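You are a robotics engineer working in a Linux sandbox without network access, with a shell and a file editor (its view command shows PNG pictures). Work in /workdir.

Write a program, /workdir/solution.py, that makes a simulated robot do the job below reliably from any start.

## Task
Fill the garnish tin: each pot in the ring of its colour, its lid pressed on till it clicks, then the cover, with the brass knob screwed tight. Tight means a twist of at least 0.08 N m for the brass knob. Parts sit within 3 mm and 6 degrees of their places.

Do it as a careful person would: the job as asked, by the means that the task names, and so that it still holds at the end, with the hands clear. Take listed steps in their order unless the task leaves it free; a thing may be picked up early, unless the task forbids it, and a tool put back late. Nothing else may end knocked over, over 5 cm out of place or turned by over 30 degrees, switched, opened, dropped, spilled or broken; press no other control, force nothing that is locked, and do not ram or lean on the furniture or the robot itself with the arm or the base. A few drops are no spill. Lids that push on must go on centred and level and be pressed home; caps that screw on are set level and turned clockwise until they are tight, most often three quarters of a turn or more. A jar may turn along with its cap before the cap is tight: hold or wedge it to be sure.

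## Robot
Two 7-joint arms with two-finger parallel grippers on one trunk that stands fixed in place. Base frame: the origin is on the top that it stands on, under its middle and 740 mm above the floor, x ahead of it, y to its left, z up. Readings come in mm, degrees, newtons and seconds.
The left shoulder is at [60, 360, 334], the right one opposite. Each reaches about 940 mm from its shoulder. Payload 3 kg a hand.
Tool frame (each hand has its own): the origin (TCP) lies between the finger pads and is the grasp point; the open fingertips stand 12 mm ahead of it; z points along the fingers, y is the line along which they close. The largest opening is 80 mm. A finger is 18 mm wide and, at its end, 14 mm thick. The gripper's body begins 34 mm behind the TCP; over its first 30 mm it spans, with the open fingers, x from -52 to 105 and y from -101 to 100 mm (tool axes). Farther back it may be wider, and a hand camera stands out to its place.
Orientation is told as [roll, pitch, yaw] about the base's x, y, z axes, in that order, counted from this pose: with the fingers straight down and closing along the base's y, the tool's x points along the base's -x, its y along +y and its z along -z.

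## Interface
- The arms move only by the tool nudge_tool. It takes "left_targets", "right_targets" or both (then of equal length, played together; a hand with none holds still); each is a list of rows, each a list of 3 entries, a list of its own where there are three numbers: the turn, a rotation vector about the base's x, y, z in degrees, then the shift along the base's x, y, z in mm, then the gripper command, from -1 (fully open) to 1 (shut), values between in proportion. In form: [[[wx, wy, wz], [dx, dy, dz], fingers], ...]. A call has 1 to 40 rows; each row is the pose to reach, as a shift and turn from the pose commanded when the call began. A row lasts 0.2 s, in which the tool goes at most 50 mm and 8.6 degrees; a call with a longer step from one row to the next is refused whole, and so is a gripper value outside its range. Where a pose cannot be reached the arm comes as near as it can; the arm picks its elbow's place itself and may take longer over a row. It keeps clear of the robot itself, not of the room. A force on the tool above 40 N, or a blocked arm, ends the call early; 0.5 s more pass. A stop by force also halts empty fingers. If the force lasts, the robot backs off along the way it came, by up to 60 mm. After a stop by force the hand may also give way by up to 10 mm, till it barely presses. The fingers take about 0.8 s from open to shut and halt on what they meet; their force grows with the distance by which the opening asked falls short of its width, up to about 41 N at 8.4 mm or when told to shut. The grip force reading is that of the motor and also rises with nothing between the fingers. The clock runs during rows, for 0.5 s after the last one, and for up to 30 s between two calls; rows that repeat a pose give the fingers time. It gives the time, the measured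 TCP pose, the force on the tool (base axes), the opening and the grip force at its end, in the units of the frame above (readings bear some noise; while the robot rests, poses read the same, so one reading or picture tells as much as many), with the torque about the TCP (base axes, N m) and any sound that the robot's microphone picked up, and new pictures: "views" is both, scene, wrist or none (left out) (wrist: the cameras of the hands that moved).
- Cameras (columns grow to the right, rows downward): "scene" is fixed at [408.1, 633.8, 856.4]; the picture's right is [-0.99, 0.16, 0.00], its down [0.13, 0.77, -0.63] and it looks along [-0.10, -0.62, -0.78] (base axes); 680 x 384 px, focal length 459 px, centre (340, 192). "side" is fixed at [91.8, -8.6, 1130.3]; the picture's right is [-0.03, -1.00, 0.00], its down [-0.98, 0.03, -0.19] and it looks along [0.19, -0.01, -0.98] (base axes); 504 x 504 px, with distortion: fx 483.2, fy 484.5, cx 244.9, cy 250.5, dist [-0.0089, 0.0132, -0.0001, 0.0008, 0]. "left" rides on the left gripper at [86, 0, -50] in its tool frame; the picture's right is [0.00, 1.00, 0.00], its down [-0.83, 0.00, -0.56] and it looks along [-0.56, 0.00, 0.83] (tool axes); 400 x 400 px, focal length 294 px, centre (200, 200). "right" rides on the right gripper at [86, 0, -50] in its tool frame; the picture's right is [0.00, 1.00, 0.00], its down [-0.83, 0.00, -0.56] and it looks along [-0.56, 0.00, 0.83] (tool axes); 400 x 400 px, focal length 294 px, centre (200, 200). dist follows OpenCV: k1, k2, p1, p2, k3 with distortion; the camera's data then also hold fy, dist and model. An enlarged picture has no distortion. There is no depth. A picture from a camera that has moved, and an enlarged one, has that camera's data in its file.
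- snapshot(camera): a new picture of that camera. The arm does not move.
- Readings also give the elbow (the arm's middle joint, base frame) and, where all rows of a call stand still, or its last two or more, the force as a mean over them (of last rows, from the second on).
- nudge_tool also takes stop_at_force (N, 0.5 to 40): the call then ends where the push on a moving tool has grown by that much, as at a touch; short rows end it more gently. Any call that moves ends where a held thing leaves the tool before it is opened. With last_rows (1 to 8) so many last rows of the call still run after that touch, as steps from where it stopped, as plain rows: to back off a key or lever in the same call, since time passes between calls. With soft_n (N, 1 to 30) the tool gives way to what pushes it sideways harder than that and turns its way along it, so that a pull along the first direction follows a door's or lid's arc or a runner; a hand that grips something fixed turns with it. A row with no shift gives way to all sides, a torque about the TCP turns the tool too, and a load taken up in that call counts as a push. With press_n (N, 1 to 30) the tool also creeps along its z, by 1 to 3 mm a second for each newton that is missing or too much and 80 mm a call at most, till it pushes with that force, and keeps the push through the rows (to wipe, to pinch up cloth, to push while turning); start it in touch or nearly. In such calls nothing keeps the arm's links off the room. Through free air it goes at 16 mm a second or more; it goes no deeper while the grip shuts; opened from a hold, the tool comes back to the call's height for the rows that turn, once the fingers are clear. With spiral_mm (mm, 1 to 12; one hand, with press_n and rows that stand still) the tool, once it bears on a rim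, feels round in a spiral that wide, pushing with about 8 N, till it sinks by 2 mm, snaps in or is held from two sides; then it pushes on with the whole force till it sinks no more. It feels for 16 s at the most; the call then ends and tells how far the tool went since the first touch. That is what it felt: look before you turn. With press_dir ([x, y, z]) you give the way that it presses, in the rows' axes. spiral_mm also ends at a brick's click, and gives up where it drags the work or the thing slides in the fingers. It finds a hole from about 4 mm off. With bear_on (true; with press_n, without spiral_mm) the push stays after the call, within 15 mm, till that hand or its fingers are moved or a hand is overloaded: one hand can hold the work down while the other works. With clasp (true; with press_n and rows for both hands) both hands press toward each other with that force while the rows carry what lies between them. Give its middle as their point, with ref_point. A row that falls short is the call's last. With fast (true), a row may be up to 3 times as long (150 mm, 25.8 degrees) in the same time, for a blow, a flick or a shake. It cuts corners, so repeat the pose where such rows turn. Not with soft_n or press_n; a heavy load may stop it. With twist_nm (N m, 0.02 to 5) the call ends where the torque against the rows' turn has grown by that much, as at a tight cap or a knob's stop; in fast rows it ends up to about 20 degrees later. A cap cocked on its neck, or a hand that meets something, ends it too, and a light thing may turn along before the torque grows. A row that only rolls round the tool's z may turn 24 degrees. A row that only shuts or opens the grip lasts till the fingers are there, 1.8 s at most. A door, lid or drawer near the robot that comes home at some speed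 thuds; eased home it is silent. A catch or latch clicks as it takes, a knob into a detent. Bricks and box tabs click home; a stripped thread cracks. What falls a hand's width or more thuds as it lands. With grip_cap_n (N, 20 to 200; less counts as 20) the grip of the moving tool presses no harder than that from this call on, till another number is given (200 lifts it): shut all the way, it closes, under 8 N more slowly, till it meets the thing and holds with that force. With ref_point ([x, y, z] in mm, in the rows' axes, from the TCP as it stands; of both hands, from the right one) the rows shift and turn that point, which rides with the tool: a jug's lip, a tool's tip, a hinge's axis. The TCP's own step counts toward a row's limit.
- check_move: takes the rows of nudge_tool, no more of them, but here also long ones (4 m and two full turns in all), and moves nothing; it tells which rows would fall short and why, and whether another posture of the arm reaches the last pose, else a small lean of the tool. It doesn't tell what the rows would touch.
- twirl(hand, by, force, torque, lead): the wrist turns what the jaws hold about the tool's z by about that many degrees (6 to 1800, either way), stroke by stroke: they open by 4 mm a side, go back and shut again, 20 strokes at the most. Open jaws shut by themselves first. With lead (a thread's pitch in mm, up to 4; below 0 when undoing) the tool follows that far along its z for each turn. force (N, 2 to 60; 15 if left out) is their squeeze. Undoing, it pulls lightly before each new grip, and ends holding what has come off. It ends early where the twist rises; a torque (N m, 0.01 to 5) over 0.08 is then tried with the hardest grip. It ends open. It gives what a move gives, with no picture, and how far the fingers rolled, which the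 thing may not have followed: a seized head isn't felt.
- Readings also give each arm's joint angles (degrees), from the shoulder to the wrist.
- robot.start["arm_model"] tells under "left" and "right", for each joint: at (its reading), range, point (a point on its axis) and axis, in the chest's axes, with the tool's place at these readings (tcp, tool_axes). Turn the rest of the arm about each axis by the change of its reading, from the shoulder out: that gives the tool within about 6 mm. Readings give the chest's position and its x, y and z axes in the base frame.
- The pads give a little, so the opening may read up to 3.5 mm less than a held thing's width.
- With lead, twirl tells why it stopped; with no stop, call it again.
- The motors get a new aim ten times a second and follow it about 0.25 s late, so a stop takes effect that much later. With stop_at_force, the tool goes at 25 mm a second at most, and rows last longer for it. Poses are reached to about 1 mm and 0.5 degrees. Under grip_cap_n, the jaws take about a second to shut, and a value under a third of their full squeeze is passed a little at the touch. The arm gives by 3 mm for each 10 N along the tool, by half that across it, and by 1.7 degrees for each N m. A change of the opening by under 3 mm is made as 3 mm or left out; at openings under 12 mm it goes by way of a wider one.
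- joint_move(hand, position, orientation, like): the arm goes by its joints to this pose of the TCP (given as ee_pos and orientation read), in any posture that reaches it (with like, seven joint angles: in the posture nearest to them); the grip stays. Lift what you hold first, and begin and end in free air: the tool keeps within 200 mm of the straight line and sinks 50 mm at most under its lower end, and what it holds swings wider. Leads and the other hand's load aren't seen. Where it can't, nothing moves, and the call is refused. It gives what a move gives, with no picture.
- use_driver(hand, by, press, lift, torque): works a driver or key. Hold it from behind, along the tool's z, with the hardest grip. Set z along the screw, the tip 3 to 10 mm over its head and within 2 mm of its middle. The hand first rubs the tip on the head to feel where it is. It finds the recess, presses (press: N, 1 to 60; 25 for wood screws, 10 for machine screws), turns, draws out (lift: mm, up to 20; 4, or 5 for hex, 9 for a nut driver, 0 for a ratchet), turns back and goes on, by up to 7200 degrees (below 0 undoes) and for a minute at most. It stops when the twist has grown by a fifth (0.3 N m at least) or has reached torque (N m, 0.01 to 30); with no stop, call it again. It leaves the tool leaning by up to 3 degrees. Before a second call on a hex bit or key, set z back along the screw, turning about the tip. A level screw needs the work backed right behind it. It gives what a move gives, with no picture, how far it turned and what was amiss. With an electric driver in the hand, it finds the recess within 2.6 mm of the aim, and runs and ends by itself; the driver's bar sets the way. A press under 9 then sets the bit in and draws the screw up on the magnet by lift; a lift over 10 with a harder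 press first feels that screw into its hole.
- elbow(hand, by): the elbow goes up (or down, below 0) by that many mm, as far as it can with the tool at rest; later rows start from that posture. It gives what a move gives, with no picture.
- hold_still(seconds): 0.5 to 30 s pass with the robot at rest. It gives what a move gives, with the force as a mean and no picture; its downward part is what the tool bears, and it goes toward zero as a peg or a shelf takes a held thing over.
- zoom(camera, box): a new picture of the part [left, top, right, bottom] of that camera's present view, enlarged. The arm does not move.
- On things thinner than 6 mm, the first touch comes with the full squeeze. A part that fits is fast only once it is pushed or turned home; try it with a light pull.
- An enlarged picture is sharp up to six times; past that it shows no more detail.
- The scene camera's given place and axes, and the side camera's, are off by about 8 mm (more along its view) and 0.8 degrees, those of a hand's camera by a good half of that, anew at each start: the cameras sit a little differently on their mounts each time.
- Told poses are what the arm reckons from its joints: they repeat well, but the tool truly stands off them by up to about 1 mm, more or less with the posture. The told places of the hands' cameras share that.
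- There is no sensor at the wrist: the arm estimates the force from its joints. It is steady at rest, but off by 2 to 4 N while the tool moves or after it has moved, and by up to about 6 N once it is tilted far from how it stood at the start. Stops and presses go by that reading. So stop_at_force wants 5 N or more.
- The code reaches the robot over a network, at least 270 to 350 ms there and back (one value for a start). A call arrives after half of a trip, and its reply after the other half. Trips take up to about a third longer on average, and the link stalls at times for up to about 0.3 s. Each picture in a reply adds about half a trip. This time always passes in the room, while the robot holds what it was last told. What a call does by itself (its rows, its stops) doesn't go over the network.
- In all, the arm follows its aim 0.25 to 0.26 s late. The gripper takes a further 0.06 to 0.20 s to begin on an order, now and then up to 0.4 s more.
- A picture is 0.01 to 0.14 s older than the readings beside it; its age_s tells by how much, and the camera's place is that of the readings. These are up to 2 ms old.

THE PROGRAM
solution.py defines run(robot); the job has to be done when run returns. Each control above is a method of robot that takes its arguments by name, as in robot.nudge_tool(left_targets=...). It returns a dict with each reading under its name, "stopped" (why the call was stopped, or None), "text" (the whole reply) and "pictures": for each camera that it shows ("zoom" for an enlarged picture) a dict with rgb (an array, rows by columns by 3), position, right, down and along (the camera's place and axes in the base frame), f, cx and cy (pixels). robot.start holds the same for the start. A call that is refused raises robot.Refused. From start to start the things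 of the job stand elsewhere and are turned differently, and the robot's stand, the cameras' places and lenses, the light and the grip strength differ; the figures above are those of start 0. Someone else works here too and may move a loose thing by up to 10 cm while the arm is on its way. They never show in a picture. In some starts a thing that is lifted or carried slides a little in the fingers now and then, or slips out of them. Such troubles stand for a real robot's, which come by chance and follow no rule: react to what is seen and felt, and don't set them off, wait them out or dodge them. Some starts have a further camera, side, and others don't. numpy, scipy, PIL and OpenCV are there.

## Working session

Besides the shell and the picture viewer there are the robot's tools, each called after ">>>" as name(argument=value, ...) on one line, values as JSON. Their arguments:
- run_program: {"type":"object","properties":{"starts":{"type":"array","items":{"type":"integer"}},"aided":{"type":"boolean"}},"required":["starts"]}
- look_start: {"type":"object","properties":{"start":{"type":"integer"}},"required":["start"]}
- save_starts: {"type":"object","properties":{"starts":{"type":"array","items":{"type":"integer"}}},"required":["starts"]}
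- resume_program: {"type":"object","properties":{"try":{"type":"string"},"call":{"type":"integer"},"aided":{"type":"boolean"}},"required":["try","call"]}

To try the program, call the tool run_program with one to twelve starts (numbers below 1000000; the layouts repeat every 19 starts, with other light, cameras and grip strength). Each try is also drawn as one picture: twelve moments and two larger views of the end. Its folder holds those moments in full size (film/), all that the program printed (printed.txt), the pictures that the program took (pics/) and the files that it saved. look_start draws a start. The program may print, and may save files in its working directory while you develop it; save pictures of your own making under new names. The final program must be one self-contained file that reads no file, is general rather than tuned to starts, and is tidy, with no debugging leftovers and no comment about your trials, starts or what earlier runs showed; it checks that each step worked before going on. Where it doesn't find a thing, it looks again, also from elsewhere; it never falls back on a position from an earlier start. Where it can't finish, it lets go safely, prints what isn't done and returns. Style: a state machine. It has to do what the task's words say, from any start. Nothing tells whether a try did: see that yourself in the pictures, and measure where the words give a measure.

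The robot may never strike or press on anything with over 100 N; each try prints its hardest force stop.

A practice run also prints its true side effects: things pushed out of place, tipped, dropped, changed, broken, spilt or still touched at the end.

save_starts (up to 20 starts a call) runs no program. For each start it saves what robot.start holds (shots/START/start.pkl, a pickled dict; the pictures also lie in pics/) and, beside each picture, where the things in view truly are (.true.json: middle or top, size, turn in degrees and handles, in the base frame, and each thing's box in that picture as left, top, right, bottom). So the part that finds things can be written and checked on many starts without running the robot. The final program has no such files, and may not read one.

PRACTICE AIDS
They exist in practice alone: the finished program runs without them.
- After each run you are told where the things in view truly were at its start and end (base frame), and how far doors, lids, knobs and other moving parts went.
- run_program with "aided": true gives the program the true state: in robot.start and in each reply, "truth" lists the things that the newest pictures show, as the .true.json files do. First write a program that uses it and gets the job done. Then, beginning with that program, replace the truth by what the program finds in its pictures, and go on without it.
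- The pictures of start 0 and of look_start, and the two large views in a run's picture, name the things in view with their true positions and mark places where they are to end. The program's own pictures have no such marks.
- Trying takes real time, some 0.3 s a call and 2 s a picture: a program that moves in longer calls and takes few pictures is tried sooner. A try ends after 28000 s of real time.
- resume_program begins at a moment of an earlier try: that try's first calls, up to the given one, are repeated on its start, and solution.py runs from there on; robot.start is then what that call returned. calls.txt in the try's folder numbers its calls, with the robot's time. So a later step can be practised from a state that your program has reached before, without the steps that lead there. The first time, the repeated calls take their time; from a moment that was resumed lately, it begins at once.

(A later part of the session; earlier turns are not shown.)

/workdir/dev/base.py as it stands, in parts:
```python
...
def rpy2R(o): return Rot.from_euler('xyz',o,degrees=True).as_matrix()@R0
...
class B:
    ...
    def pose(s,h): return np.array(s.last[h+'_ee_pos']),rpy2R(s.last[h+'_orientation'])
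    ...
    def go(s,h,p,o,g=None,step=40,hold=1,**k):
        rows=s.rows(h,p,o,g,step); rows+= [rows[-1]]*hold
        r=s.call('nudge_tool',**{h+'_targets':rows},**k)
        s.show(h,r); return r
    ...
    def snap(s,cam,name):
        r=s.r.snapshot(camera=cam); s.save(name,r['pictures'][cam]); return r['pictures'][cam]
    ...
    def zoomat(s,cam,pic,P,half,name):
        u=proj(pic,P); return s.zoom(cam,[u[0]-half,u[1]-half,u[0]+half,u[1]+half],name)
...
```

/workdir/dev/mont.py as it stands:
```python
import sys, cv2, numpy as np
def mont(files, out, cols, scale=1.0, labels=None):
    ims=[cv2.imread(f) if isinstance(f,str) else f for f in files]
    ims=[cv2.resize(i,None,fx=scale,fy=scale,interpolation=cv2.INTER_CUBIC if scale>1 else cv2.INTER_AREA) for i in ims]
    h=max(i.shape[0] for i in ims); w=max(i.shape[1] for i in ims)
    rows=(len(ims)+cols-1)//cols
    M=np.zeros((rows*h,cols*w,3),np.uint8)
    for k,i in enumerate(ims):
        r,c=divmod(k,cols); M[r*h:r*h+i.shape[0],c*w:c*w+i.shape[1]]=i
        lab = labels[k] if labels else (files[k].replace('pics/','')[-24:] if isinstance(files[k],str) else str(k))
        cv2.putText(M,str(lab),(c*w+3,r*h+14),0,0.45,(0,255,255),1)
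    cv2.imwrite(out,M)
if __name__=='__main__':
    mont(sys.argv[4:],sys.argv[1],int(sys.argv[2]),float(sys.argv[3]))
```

View /workdir/view/a.png

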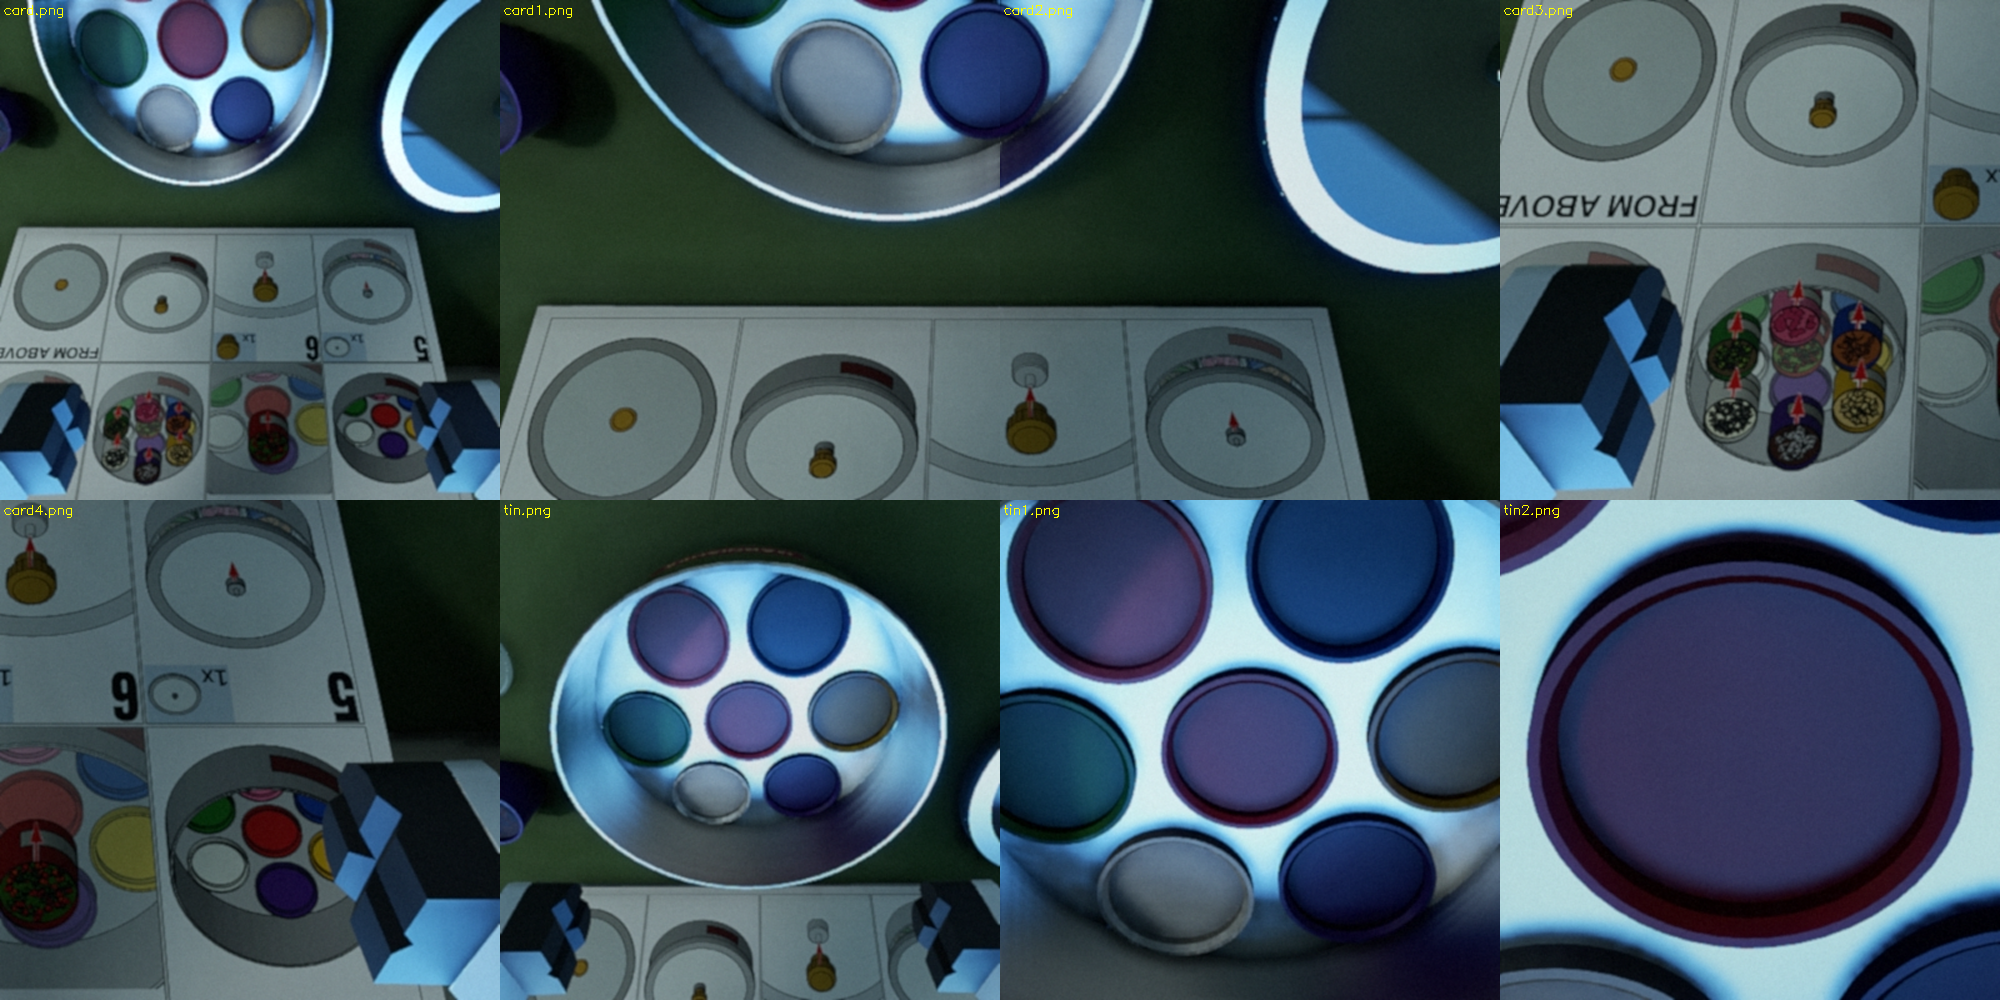

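View /workdir/view/b.png

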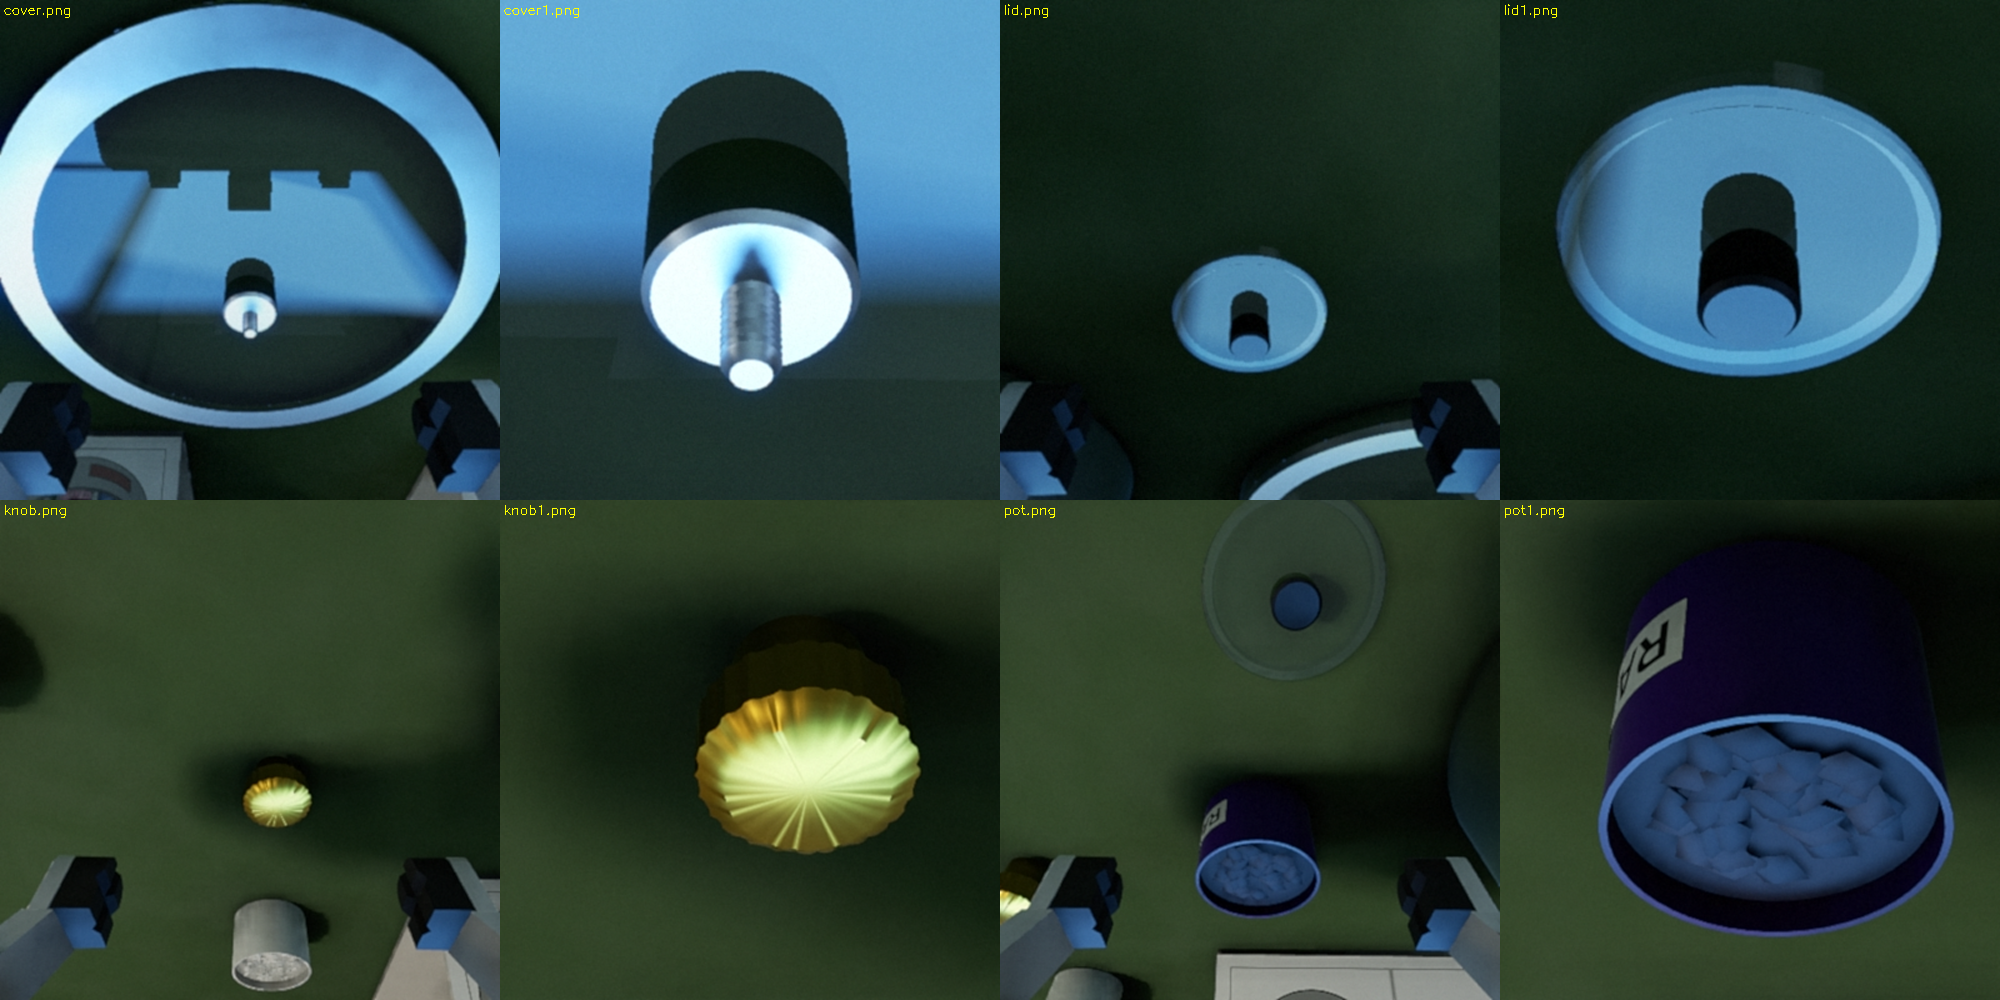

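View /workdir/runs/002_start0/film.png

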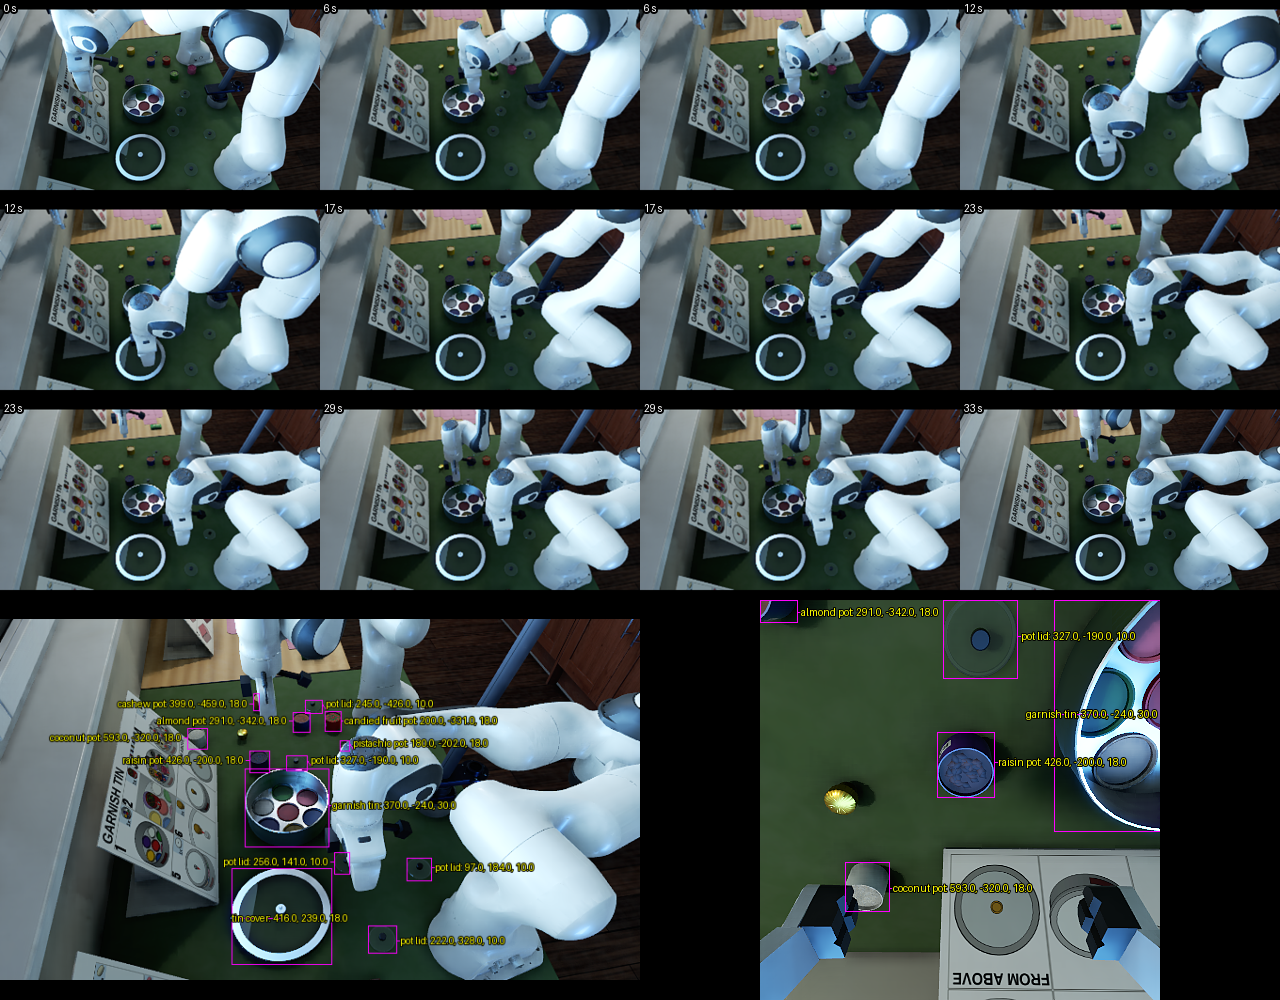

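```bash
cd /workdir; cat > dev/kin.py <<'E'
class Chain:
    def __init__(s,start,h):
        m=start['arm_model'][h]; C=np.array(start['chest axes']).T; c=np.array(start['chest position'])
        s.at=np.array(m['at']); s.lo,s.hi=np.array(m['range']).T
        s.pt=np.array(m['point'])@C.T+c; s.ax=np.array(m['axis'])@C.T; s.ax/=np.linalg.norm(s.ax,axis=1)[:,None]
        s.tcp=C@np.array(m['tcp'])+c; s.R=C@np.array(m['tool_axes']).T
    def fk(s,q):
        R=np.eye(3); t=np.zeros(3); P=[];A=[]
        for i in range(7):
            p=R@s.pt[i]+t; a=R@s.ax[i]; P.append(p);A.append(a)
            Q=Rot.from_rotvec(a*np.radians(q[i]-s.at[i])).as_matrix()
            R=Q@R; t=Q@(t-p)+p
        return R@s.tcp+t,R@s.R,np.array(P),np.array(A)
E
cat dev/base.py dev/kin.py > solution.py; cat >> solution.py <<'E'
def look(cam,target,yaw):
    "tool pose for camera place cam, with the tool straight down at yaw"
    R=rpy2R([0,0,yaw]); return np.array(cam)-R@np.array([86,0,-50.])
def run(robot):
    b=B(robot)
    def chk(h,p,o):
        p0,Ra=b.pose(h); w=Rot.from_matrix(rpy2R(o)@Ra.T).as_rotvec(degrees=True)
        r=robot.check_move(**{h+'_targets':[[w.tolist(),(np.array(p)-p0).tolist(),-1]]}); print('check',h,p,o,r['text'])
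    b.go('right',[500,-450,300],[0,0,0])
    b.go('left',[300,0,250],[0,0,0])
    for z in (20,100,200,300,450):
        chk('left',[-40,0,z],[0,0,0]); chk('left',[-40,0,z],[0,0,-90]); chk('left',[-40,0,z],[0,0,90])
    chk('left',[300,0,-50],[0,0,0])
    chk('left',[60,-360,100],[0,0,0])
    T=np.array([370,-24,0.]); k=0
    for yaw,h,back in [(0,170,40),(0,110,0),(60,170,40),(60,110,0),(-60,170,40),(-60,110,0),(-120,170,40),(-170,170,40),(-120,230,60),(0,260,90)]:
        d=np.array([np.cos(np.radians(yaw)),np.sin(np.radians(yaw)),0])
        b.go('left',T-d*back+[0,0,h],[0,0,yaw],hold=2)
        p=b.snap('left','cal%d'%k); b.zoomat('left',p,T,100,'calz%d'%k); pickle.dump({a:v for a,v in b.last.items() if a!='pictures'},open('read%d.pkl'%k,'wb')); k+=1
    b.go('left',[350,0,250],[0,0,0],g=1,hold=6); b.snap('left','shut')
    b.go('left',[350,0,250],[0,0,0],g=-0.3,hold=6); b.snap('left','half')
    pc=robot.start['pictures']['scene']
    b.zoomat('scene',pc,[350,0,270],60,'handscene')
    b.zoomat('scene',pc,[0,0,60],70,'polescene')
    b.go('left',[350,0,250],[0,0,80],hold=2)
    b.zoomat('scene',pc,[350,0,300],100,'handscene2')
    b.zoomat('scene',pc,[350,0,255],35,'handscene3')
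    ch=Chain(robot.start,'left'); print(ch.fk(b.last['left_joint angles'])[:2],b.pose('left'))
E
```

```text
(no output)
```

>>> run_program(starts=[0])

```text
start 0: the program ran to its end; ended at 57 s after 58 calls; force stops 0; side effects: none; picture: runs/003_start0/film.png
truly, at the start (base frame, mm): garnish tin middle [370.0, -24.0, 30.0], turned -84.0 degrees; candied fruit pot middle [200.0, -331.0, 18.0], turned 74.0 degrees; pistachio pot middle [180.0, -202.0, 18.0], turned -16.0 degrees; coconut pot middle [593.0, -320.0, 18.0], turned 115.0 degrees; raisin pot middle [426.0, -200.0, 18.0], turned -10.0 degrees; cashew pot middle [399.0, -459.0, 18.0], turned 53.0 degrees; almond pot middle [291.0, -342.0, 18.0], turned 64.0 degrees; rose petal pot middle [71.0, -230.0, 18.0], turned -11.0 degrees; tin cover middle [416.0, 239.0, 18.0], turned -91.0 degrees; pot lid middle [222.0, 328.0, 10.0], turned -170.0 degrees; pot lid middle [256.0, 141.0, 10.0], turned -117.0 degrees; pot lid middle [97.0, 184.0, 10.0], turned 48.0 degrees; pot lid middle [197.0, 36.0, 10.0], turned -116.0 degrees; pot lid middle [149.0, -71.0, 10.0], turned -149.0 degrees; pot lid middle [327.0, -190.0, 10.0], turned 84.0 degrees; pot lid middle [245.0, -426.0, 10.0], turned -108.0 degrees
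truly, at the end (base frame, mm): garnish tin middle [370.0, -24.0, 30.0], turned -84.0 degrees; candied fruit pot middle [200.0, -331.0, 18.0], turned 74.0 degrees; pistachio pot middle [180.0, -202.0, 18.0], turned -16.0 degrees; coconut pot middle [593.0, -320.0, 18.0], turned 115.0 degrees; raisin pot middle [426.0, -200.0, 18.0], turned -10.0 degrees; cashew pot middle [399.0, -459.0, 18.0], turned 53.0 degrees; almond pot middle [291.0, -342.0, 18.0], turned 64.0 degrees; rose petal pot middle [71.0, -230.0, 18.0], turned -11.0 degrees; tin cover middle [416.0, 239.0, 18.0], turned -91.0 degrees; pot lid middle [222.0, 328.0, 10.0], turned -170.0 degrees; pot lid middle [256.0, 141.0, 10.0], turned -117.0 degrees; pot lid middle [97.0, 184.0, 10.0], turned 48.0 degrees; pot lid middle [197.0, 36.0, 10.0], turned -116.0 degrees; pot lid middle [149.0, -71.0, 10.0], turned -149.0 degrees; pot lid middle [327.0, -190.0, 10.0], turned 84.0 degrees; pot lid middle [245.0, -426.0, 10.0], turned -108.0 degrees
10.0]"]
left t 26.2 [350.5, 10.1, 169.7] [0.0, -0.1, -59.8] F [0.5, 1.4, 0.1] M [-0.22, 0.08, -0.23] op 80.1 0.0 q [27.8, 0.3, 22.5, 145.9, -0.2, 33.7, -9.4] None ["left joints allow a turn about the tool's z of: [190.0, -120.0]"]
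left t 28.8 [369.3, -23.5, 109.5] [0.0, 0.1, -60.2] F [-0.6, 2.1, -0.6] M [-0.13, 0.12, -0.01] op 80.1 0.0 q [29.6, 15.0, 20.2, 138.6, -11.1, 27.8, -1.2] None ["left joints allow a turn about the tool's z of: [240.0, -130.0]"]
left t 32.6 [390.8, 10.6, 170.7] [-0.1, 0.1, -119.9] F [-0.5, 0.2, -0.2] M [-0.02, 0.02, -0.18] op 80.1 0.0 q [17.1, 4.6, 29.2, 140.6, -3.9, 35.5, -70.5] None ["left joints allow a turn about the tool's z of: [140.0, -190.0]"]
left t 36.2 [409.4, -16.6, 169.9] [-0.1, -0.2, -169.9] F [0.9, 1.3, 1.3] M [-0.26, 0.13, 0.02] op 80.1 0.1 q [14.2, 10.3, 32.6, 134.2, -8.9, 37.6, -116.4] None ["left joints allow a turn about the tool's z of: [120.0, -240.0]"]
left t 39.8 [399.5, 27.3, 229.3] [0.2, 0.1, -120.0] F [0.3, 1.3, 0.2] M [-0.22, -0.06, 0.0] op 80.1 0.1 q [13.6, -4.6, 30.9, 140.0, 3.3, 43.8, -77.9] None ["left joints allow a turn about the tool's z of: [130.0, -230.0]"]
left t 45.2 [280.0, -24.1, 261.0] [-0.2, 0.2, 0.0] F [0.0, 1.5, 0.0] M [-0.14, -0.04, -0.1] op 80.1 0.1 q [11.4, -18.6, 48.3, 143.4, 18.3, 50.6, 46.3] None ["left joints allow a turn about the tool's z of: [270.0, -100.0]"]
left t 48.5 [350.6, 0.6, 249.7] [-0.2, -0.4, -0.1] F [0.8, 0.1, -0.2] M [-0.07, 0.12, -0.04] op 0.0 31.7 q [5.3, -11.7, 45.7, 141.2, 11.2, 47.2, 42.6] None ["left joints allow a turn about the tool's z of: [260.0, -110.0]"]
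left t 51.3 [349.6, -0.5, 249.6] [0.3, 0.2, -0.2] F [0.5, 0.7, 0.4] M [-0.13, 0.11, 0.02] op 51.6 0.0 q [5.1, -11.2, 45.9, 140.6, 10.8, 48.2, 43.0] None ["left joints allow a turn about the tool's z of: [260.0, -110.0]"]
left t 56.2 [349.8, -0.1, 250.0] [0.0, -0.2, 80.2] F [0.6, 0.8, 0.8] M [-0.13, -0.04, 0.15] op 51.6 0.1 q [-6.9, -14.9, 57.7, 140.5, 16.6, 48.9, 119.0] None ["left joints allow a turn about the tool's z of: [340.0, -30.0]"]
(array([ 3.50015281e+02, -2.38447227e-01,  2.50214513e+02]), array([[-1.70100719e-01, -9.85430204e-01,  6.52621460e-04],
       [-9.85426362e-01,  1.70101340e-01,  2.49938765e-03],
       [-2.57686028e-03, -2.16764252e-04, -9.99997509e-01]])) (array([ 3.498e+02, -1.000e-01,  2.500e+02]), array([[-1.70208462e-01, -9.85407898e-01,  5.94142029e-04],
       [-9.85401895e-01,  1.70209499e-01,  3.43971548e-03],
       [-3.49065142e-03,  0.00000000e+00, -9.99993908e-01]]))
```

```bash
cd /workdir/runs/003_start0; grep -A1 check printed.txt | cut -c1-330; python3 ../../dev/mont.py ../../view/a.png 5 1 cal?.png calz?.png; python3 ../../dev/mont.py ../../view/b.png 3 1.25 shut.png half.png handscene.png polescene.png handscene2.png handscene3.png
```

```text
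check left [-40, 0, 20] [0, 0, 0] left hand would fall short: row 1 (row 1: the arm would meet the robot's body; short by 179.0 mm and 0.0 degrees; no clear posture reaches the last pose from here)
check left [-40, 0, 20] [0, 0, -90] left hand would fall short: row 1 (row 1: the arm would meet the robot's body; short by 141.0 mm and 30.0 degrees; no clear posture reaches the last pose from here)
check left [-40, 0, 20] [0, 0, 90] left hand would fall short: row 1 (row 1: the arm would meet the robot's body; short by 179.0 mm and 39.0 degrees; no clear posture reaches the last pose from here)
check left [-40, 0, 100] [0, 0, 0] left hand would fall short: row 1 (row 1: the arm would meet the robot's body; short by 152.0 mm and 0.0 degrees; no clear posture reaches the last pose from here)
check left [-40, 0, 100] [0, 0, -90] left hand would fall short: row 1 (row 1: the arm would meet the robot's body; short by 112.0 mm and 27.0 degrees; no clear posture reaches the last pose from here)
check left [-40, 0, 100] [0, 0, 90] left hand would fall short: row 1 (row 1: the arm would meet the robot's body; short by 153.0 mm and 37.0 degrees; no clear posture reaches the last pose from here)
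check left [-40, 0, 200] [0, 0, 0] left hand would fall short: row 1 (row 1: the arm would meet the robot's body; short by 129.0 mm and 0.0 degrees; no clear posture reaches the last pose from here)
check left [-40, 0, 200] [0, 0, -90] left hand would fall short: row 1 (row 1: the arm would meet the robot's body; short by 95.0 mm and 25.0 degrees; no clear posture reaches the last pose from here)
check left [-40, 0, 200] [0, 0, 90] left hand would fall short: row 1 (row 1: the arm would meet the robot's body; short by 135.0 mm and 36.0 degrees; no clear posture reaches the last pose from here)
check left [-40, 0, 300] [0, 0, 0] left hand would fall short: row 1 (row 1: the arm would meet the robot's body; short by 113.0 mm and 0.0 degrees; no clear posture reaches the last pose from here)
check left [-40, 0, 300] [0, 0, -90] left hand would fall short: row 1 (row 1: the arm would meet the robot's body; short by 87.0 mm and 22.0 degrees; no clear posture reaches the last pose from here)
check left [-40, 0, 300] [0, 0, 90] left hand would fall short: row 1 (row 1: the arm would meet the robot's body; short by 126.0 mm and 34.0 degrees; no clear posture reaches the last pose from here)
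check left [-40, 0, 450] [0, 0, 0] left hand would fall short: row 1 (row 1: the arm would meet the robot's body; short by 102.0 mm and 0.0 degrees; no clear posture reaches the last pose from here; it does with the tool turned by [-30.0, 0.0, 0.0] degrees about the base axes)
check left [-40, 0, 450] [0, 0, -90] left hand would fall short: row 1 (row 1: the arm would meet the robot's body; short by 82.0 mm and 18.0 degrees; no clear posture reaches the last pose from here)
check left [-40, 0, 450] [0, 0, 90] left hand would fall short: row 1 (row 1: the arm would meet the robot's body; short by 125.0 mm and 29.0 degrees; no clear posture reaches the last pose from here)
check left [300, 0, -50] [0, 0, 0] every row is in reach
check left [60, -360, 100] [0, 0, 0] left hand would fall short: row 1 (row 1: the arm would meet the other arm; short by 189.0 mm and 0.0 degrees; no clear posture reaches the last pose from here)
left t 12.0 [330.3, -24.2, 170.3] [0.0, -0.1, 0.3] F [0.7, 1.5, 0.0] M [-0.09, 0.07, -0.01] op 80.1 0.1 q [34.6, 2.5, 20.2, 143.0, -1.7, 34.5, 56.4] None ["left joints allow a turn about the tool's z of: [260.0, -60.0]"]
```

View /workdir/view/a.png

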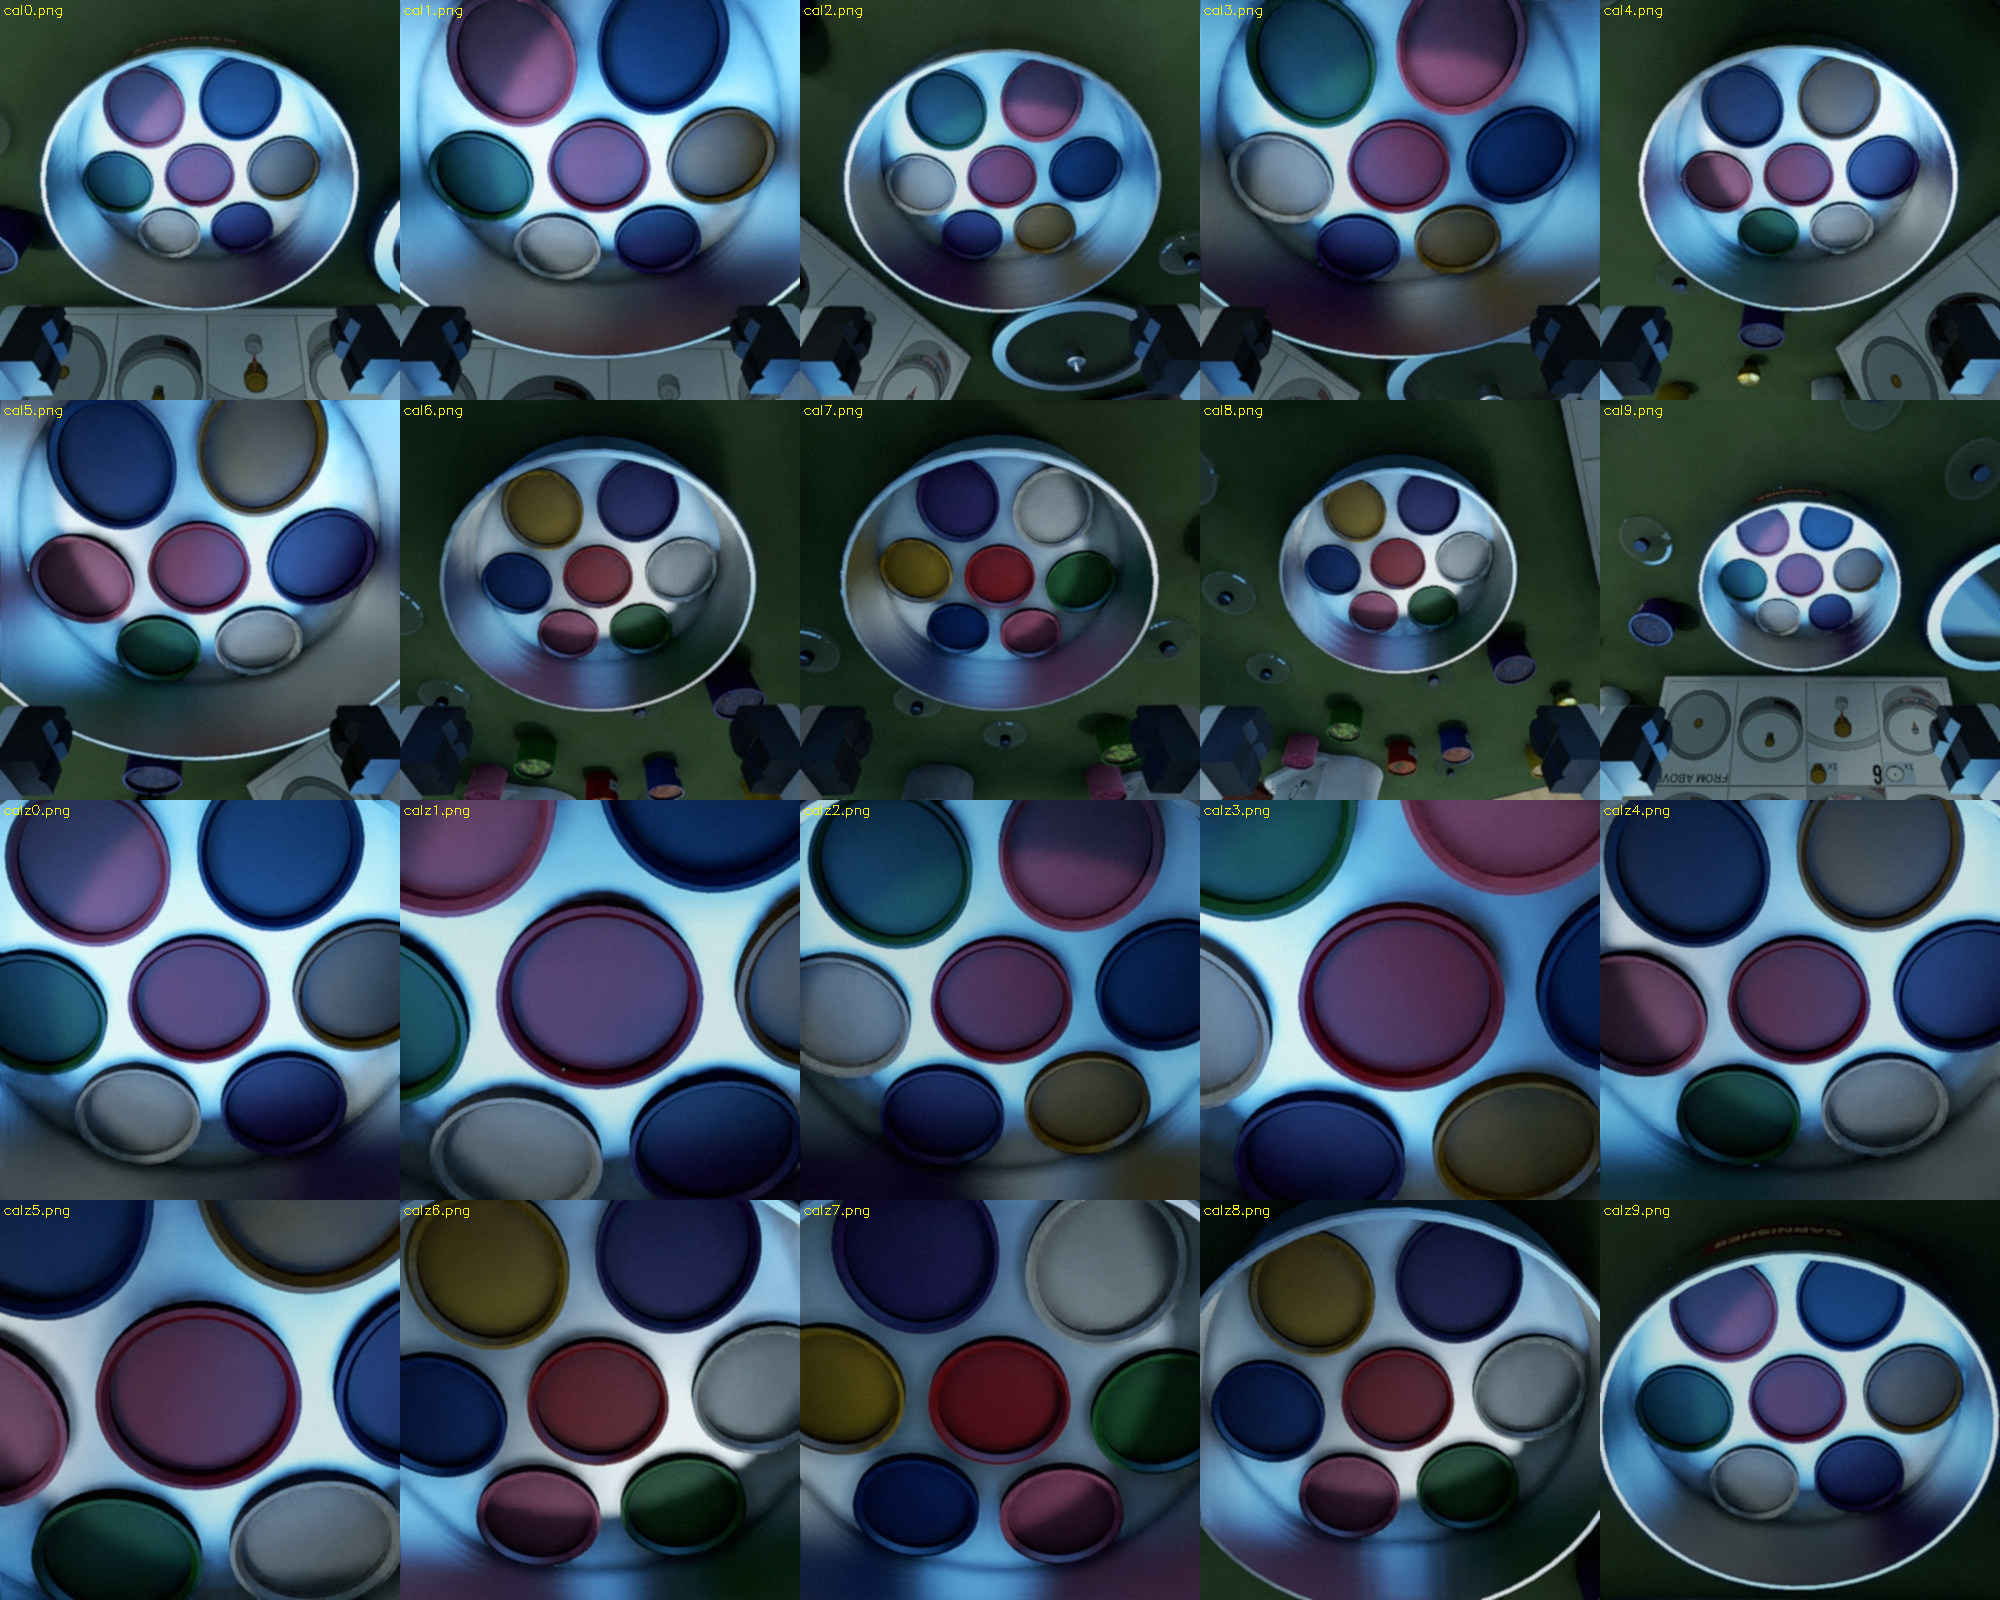

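View /workdir/view/b.png

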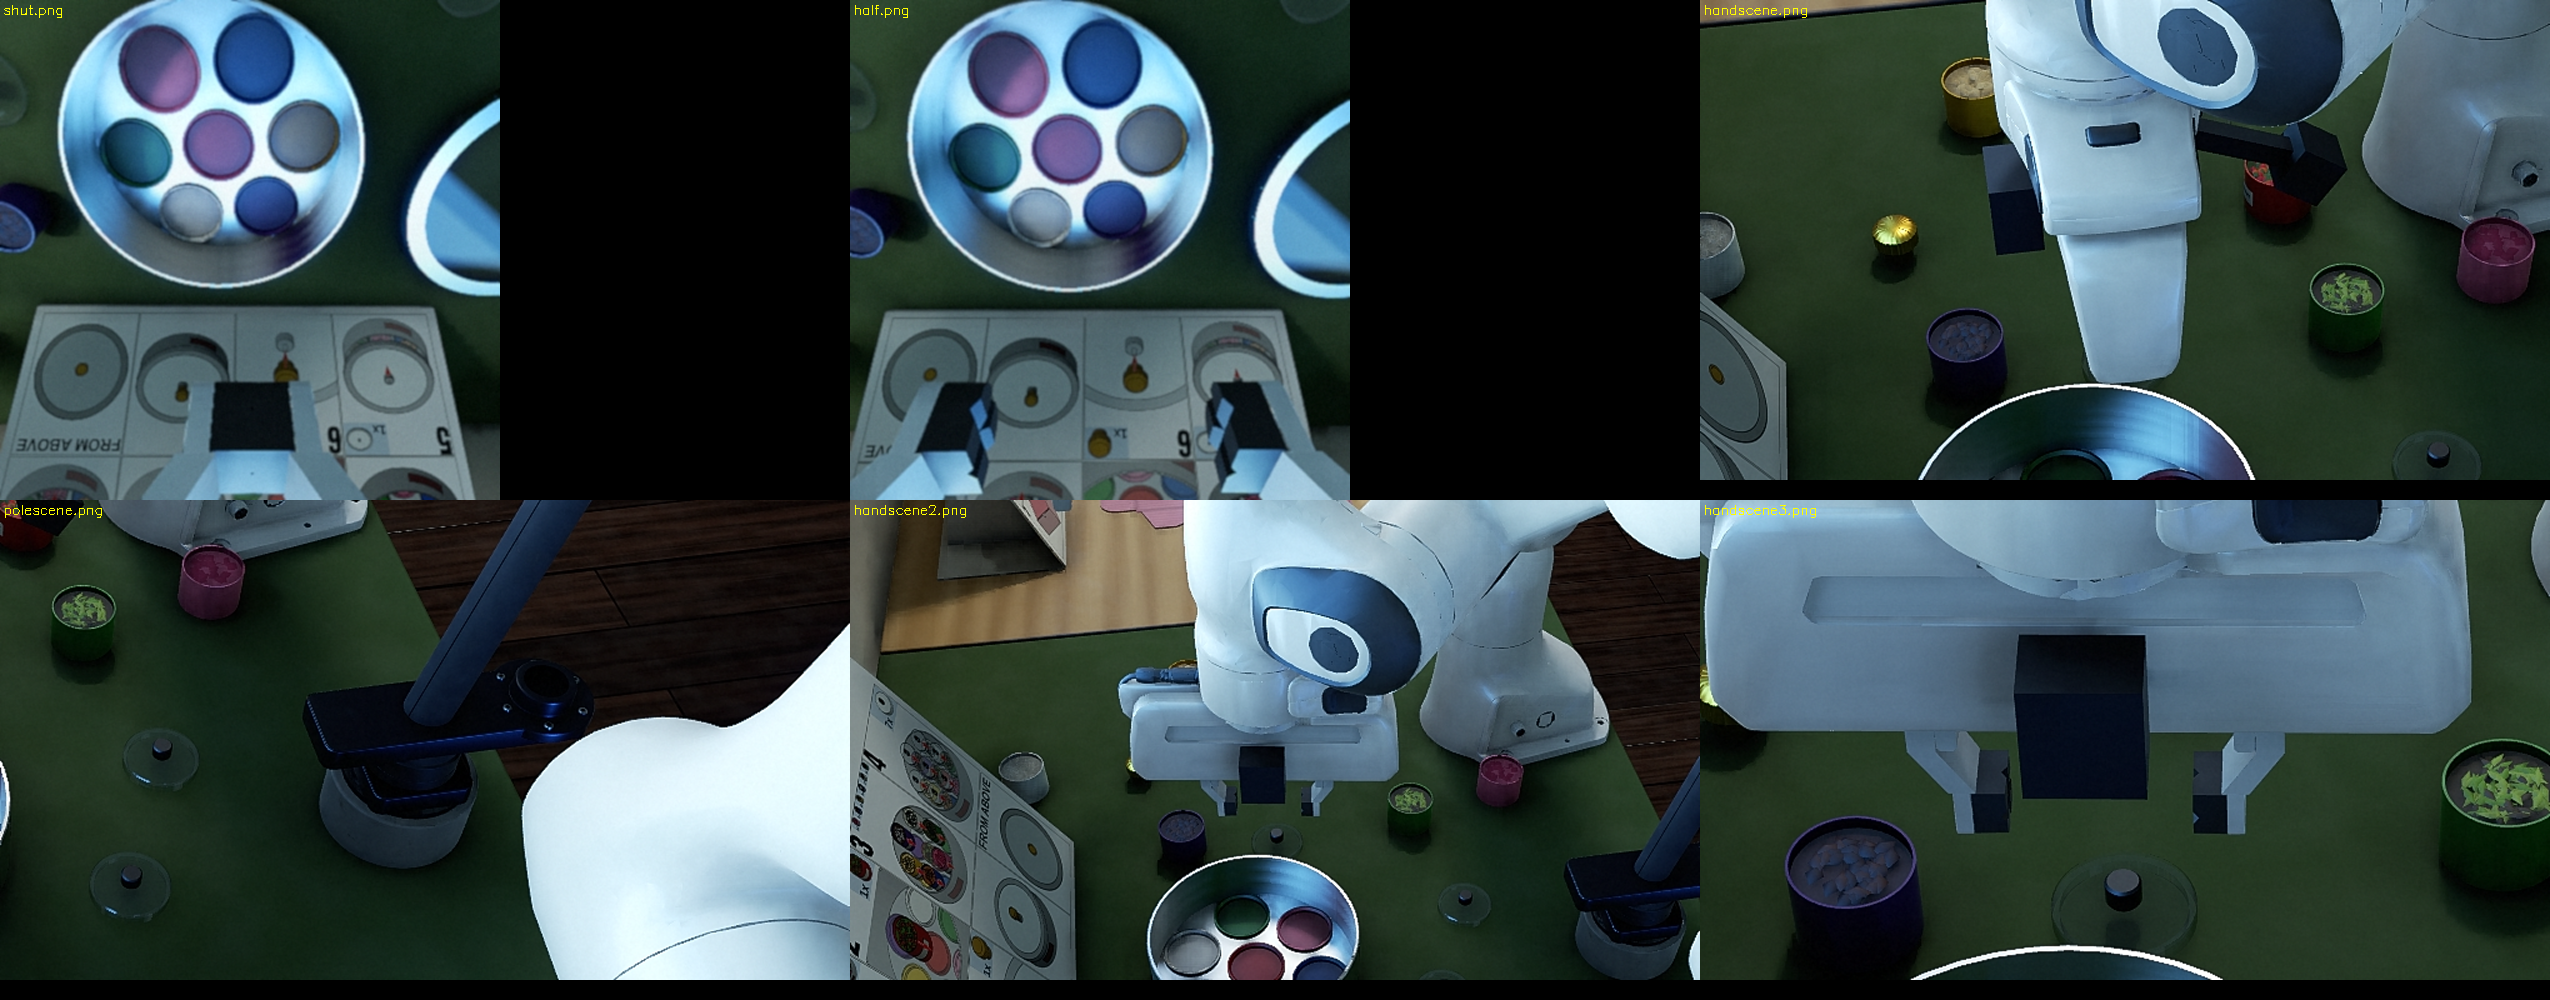

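```bash
cd /workdir; cat > dev/vis0.py <<'E'
import numpy as np, cv2, pickle, sys
from scipy.spatial.transform import Rotation as Rot
from scipy.optimize import least_squares
from scipy import ndimage as ndi
def load(f): return pickle.load(open(f,'rb'))
def cam(p,e=np.zeros(6)):
    R=np.stack([p['right'],p['down'],p['along']],1); u,_,v=np.linalg.svd(R); R=u@v
    return p['position']+R@e[:3], R@Rot.from_rotvec(np.radians(e[3:])).as_matrix()
def proj(p,P,e=np.zeros(6)):
    c,R=cam(p,e); d=(np.asarray(P,float)-c)@R
    return np.stack([p['cx']+p['f']*d[...,0]/d[...,2]-.5,p['cy']+p['f']*d[...,1]/d[...,2]-.5],-1)
def back(p,uv,z,e=np.zeros(6)):
    c,R=cam(p,e); uv=np.asarray(uv,float)
    d=np.stack([(uv[...,0]+.5-p['cx'])/p['f'],(uv[...,1]+.5-p['cy'])/p['f'],np.ones(uv.shape[:-1])],-1)@R.T
    return c+d*((z-c[2])/d[...,2])[...,None]
def samp(img,uv):
    uv=uv.astype(np.float32); return cv2.remap(img,uv[...,0],uv[...,1],cv2.INTER_CUBIC,borderMode=cv2.BORDER_CONSTANT)
def ortho(p,c,z,half,res,e=np.zeros(6)):
    g=np.arange(-half,half,res); X,Y=np.meshgrid(c[0]-g,c[1]-g,indexing='ij')
    return samp(p['rgb'],proj(p,np.stack([X,Y,np.full_like(X,z)],-1),e))
def polar(p,c,z,rs,n,e=np.zeros(6),a0=0):
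    a=a0+np.arange(n)*2*np.pi/n
    P=np.stack([c[0]+np.cos(a)[:,None]*rs,c[1]+np.sin(a)[:,None]*rs,np.full((n,len(rs)),float(z))],-1)
    uv=proj(p,P,e); return samp(p['rgb'].astype(np.float32),uv),uv
E
cat > dev/t1.py <<'E'
from vis0 import *
from mont import mont
D='../runs/003_start0/'
V=[load(D+'cal%d.pkl'%k) for k in range(10)]; Z=[load(D+'calz%d.pkl'%k) for k in range(10)]
mont([ortho(p,[370,-24],6,110,.55)[...,::-1] for p in V]+[ortho(p,[370,-24],60,110,.55)[...,::-1] for p in V],'../view/a.png',5)
E
cd dev; python3 t1.py
```

```text
(no output)
```

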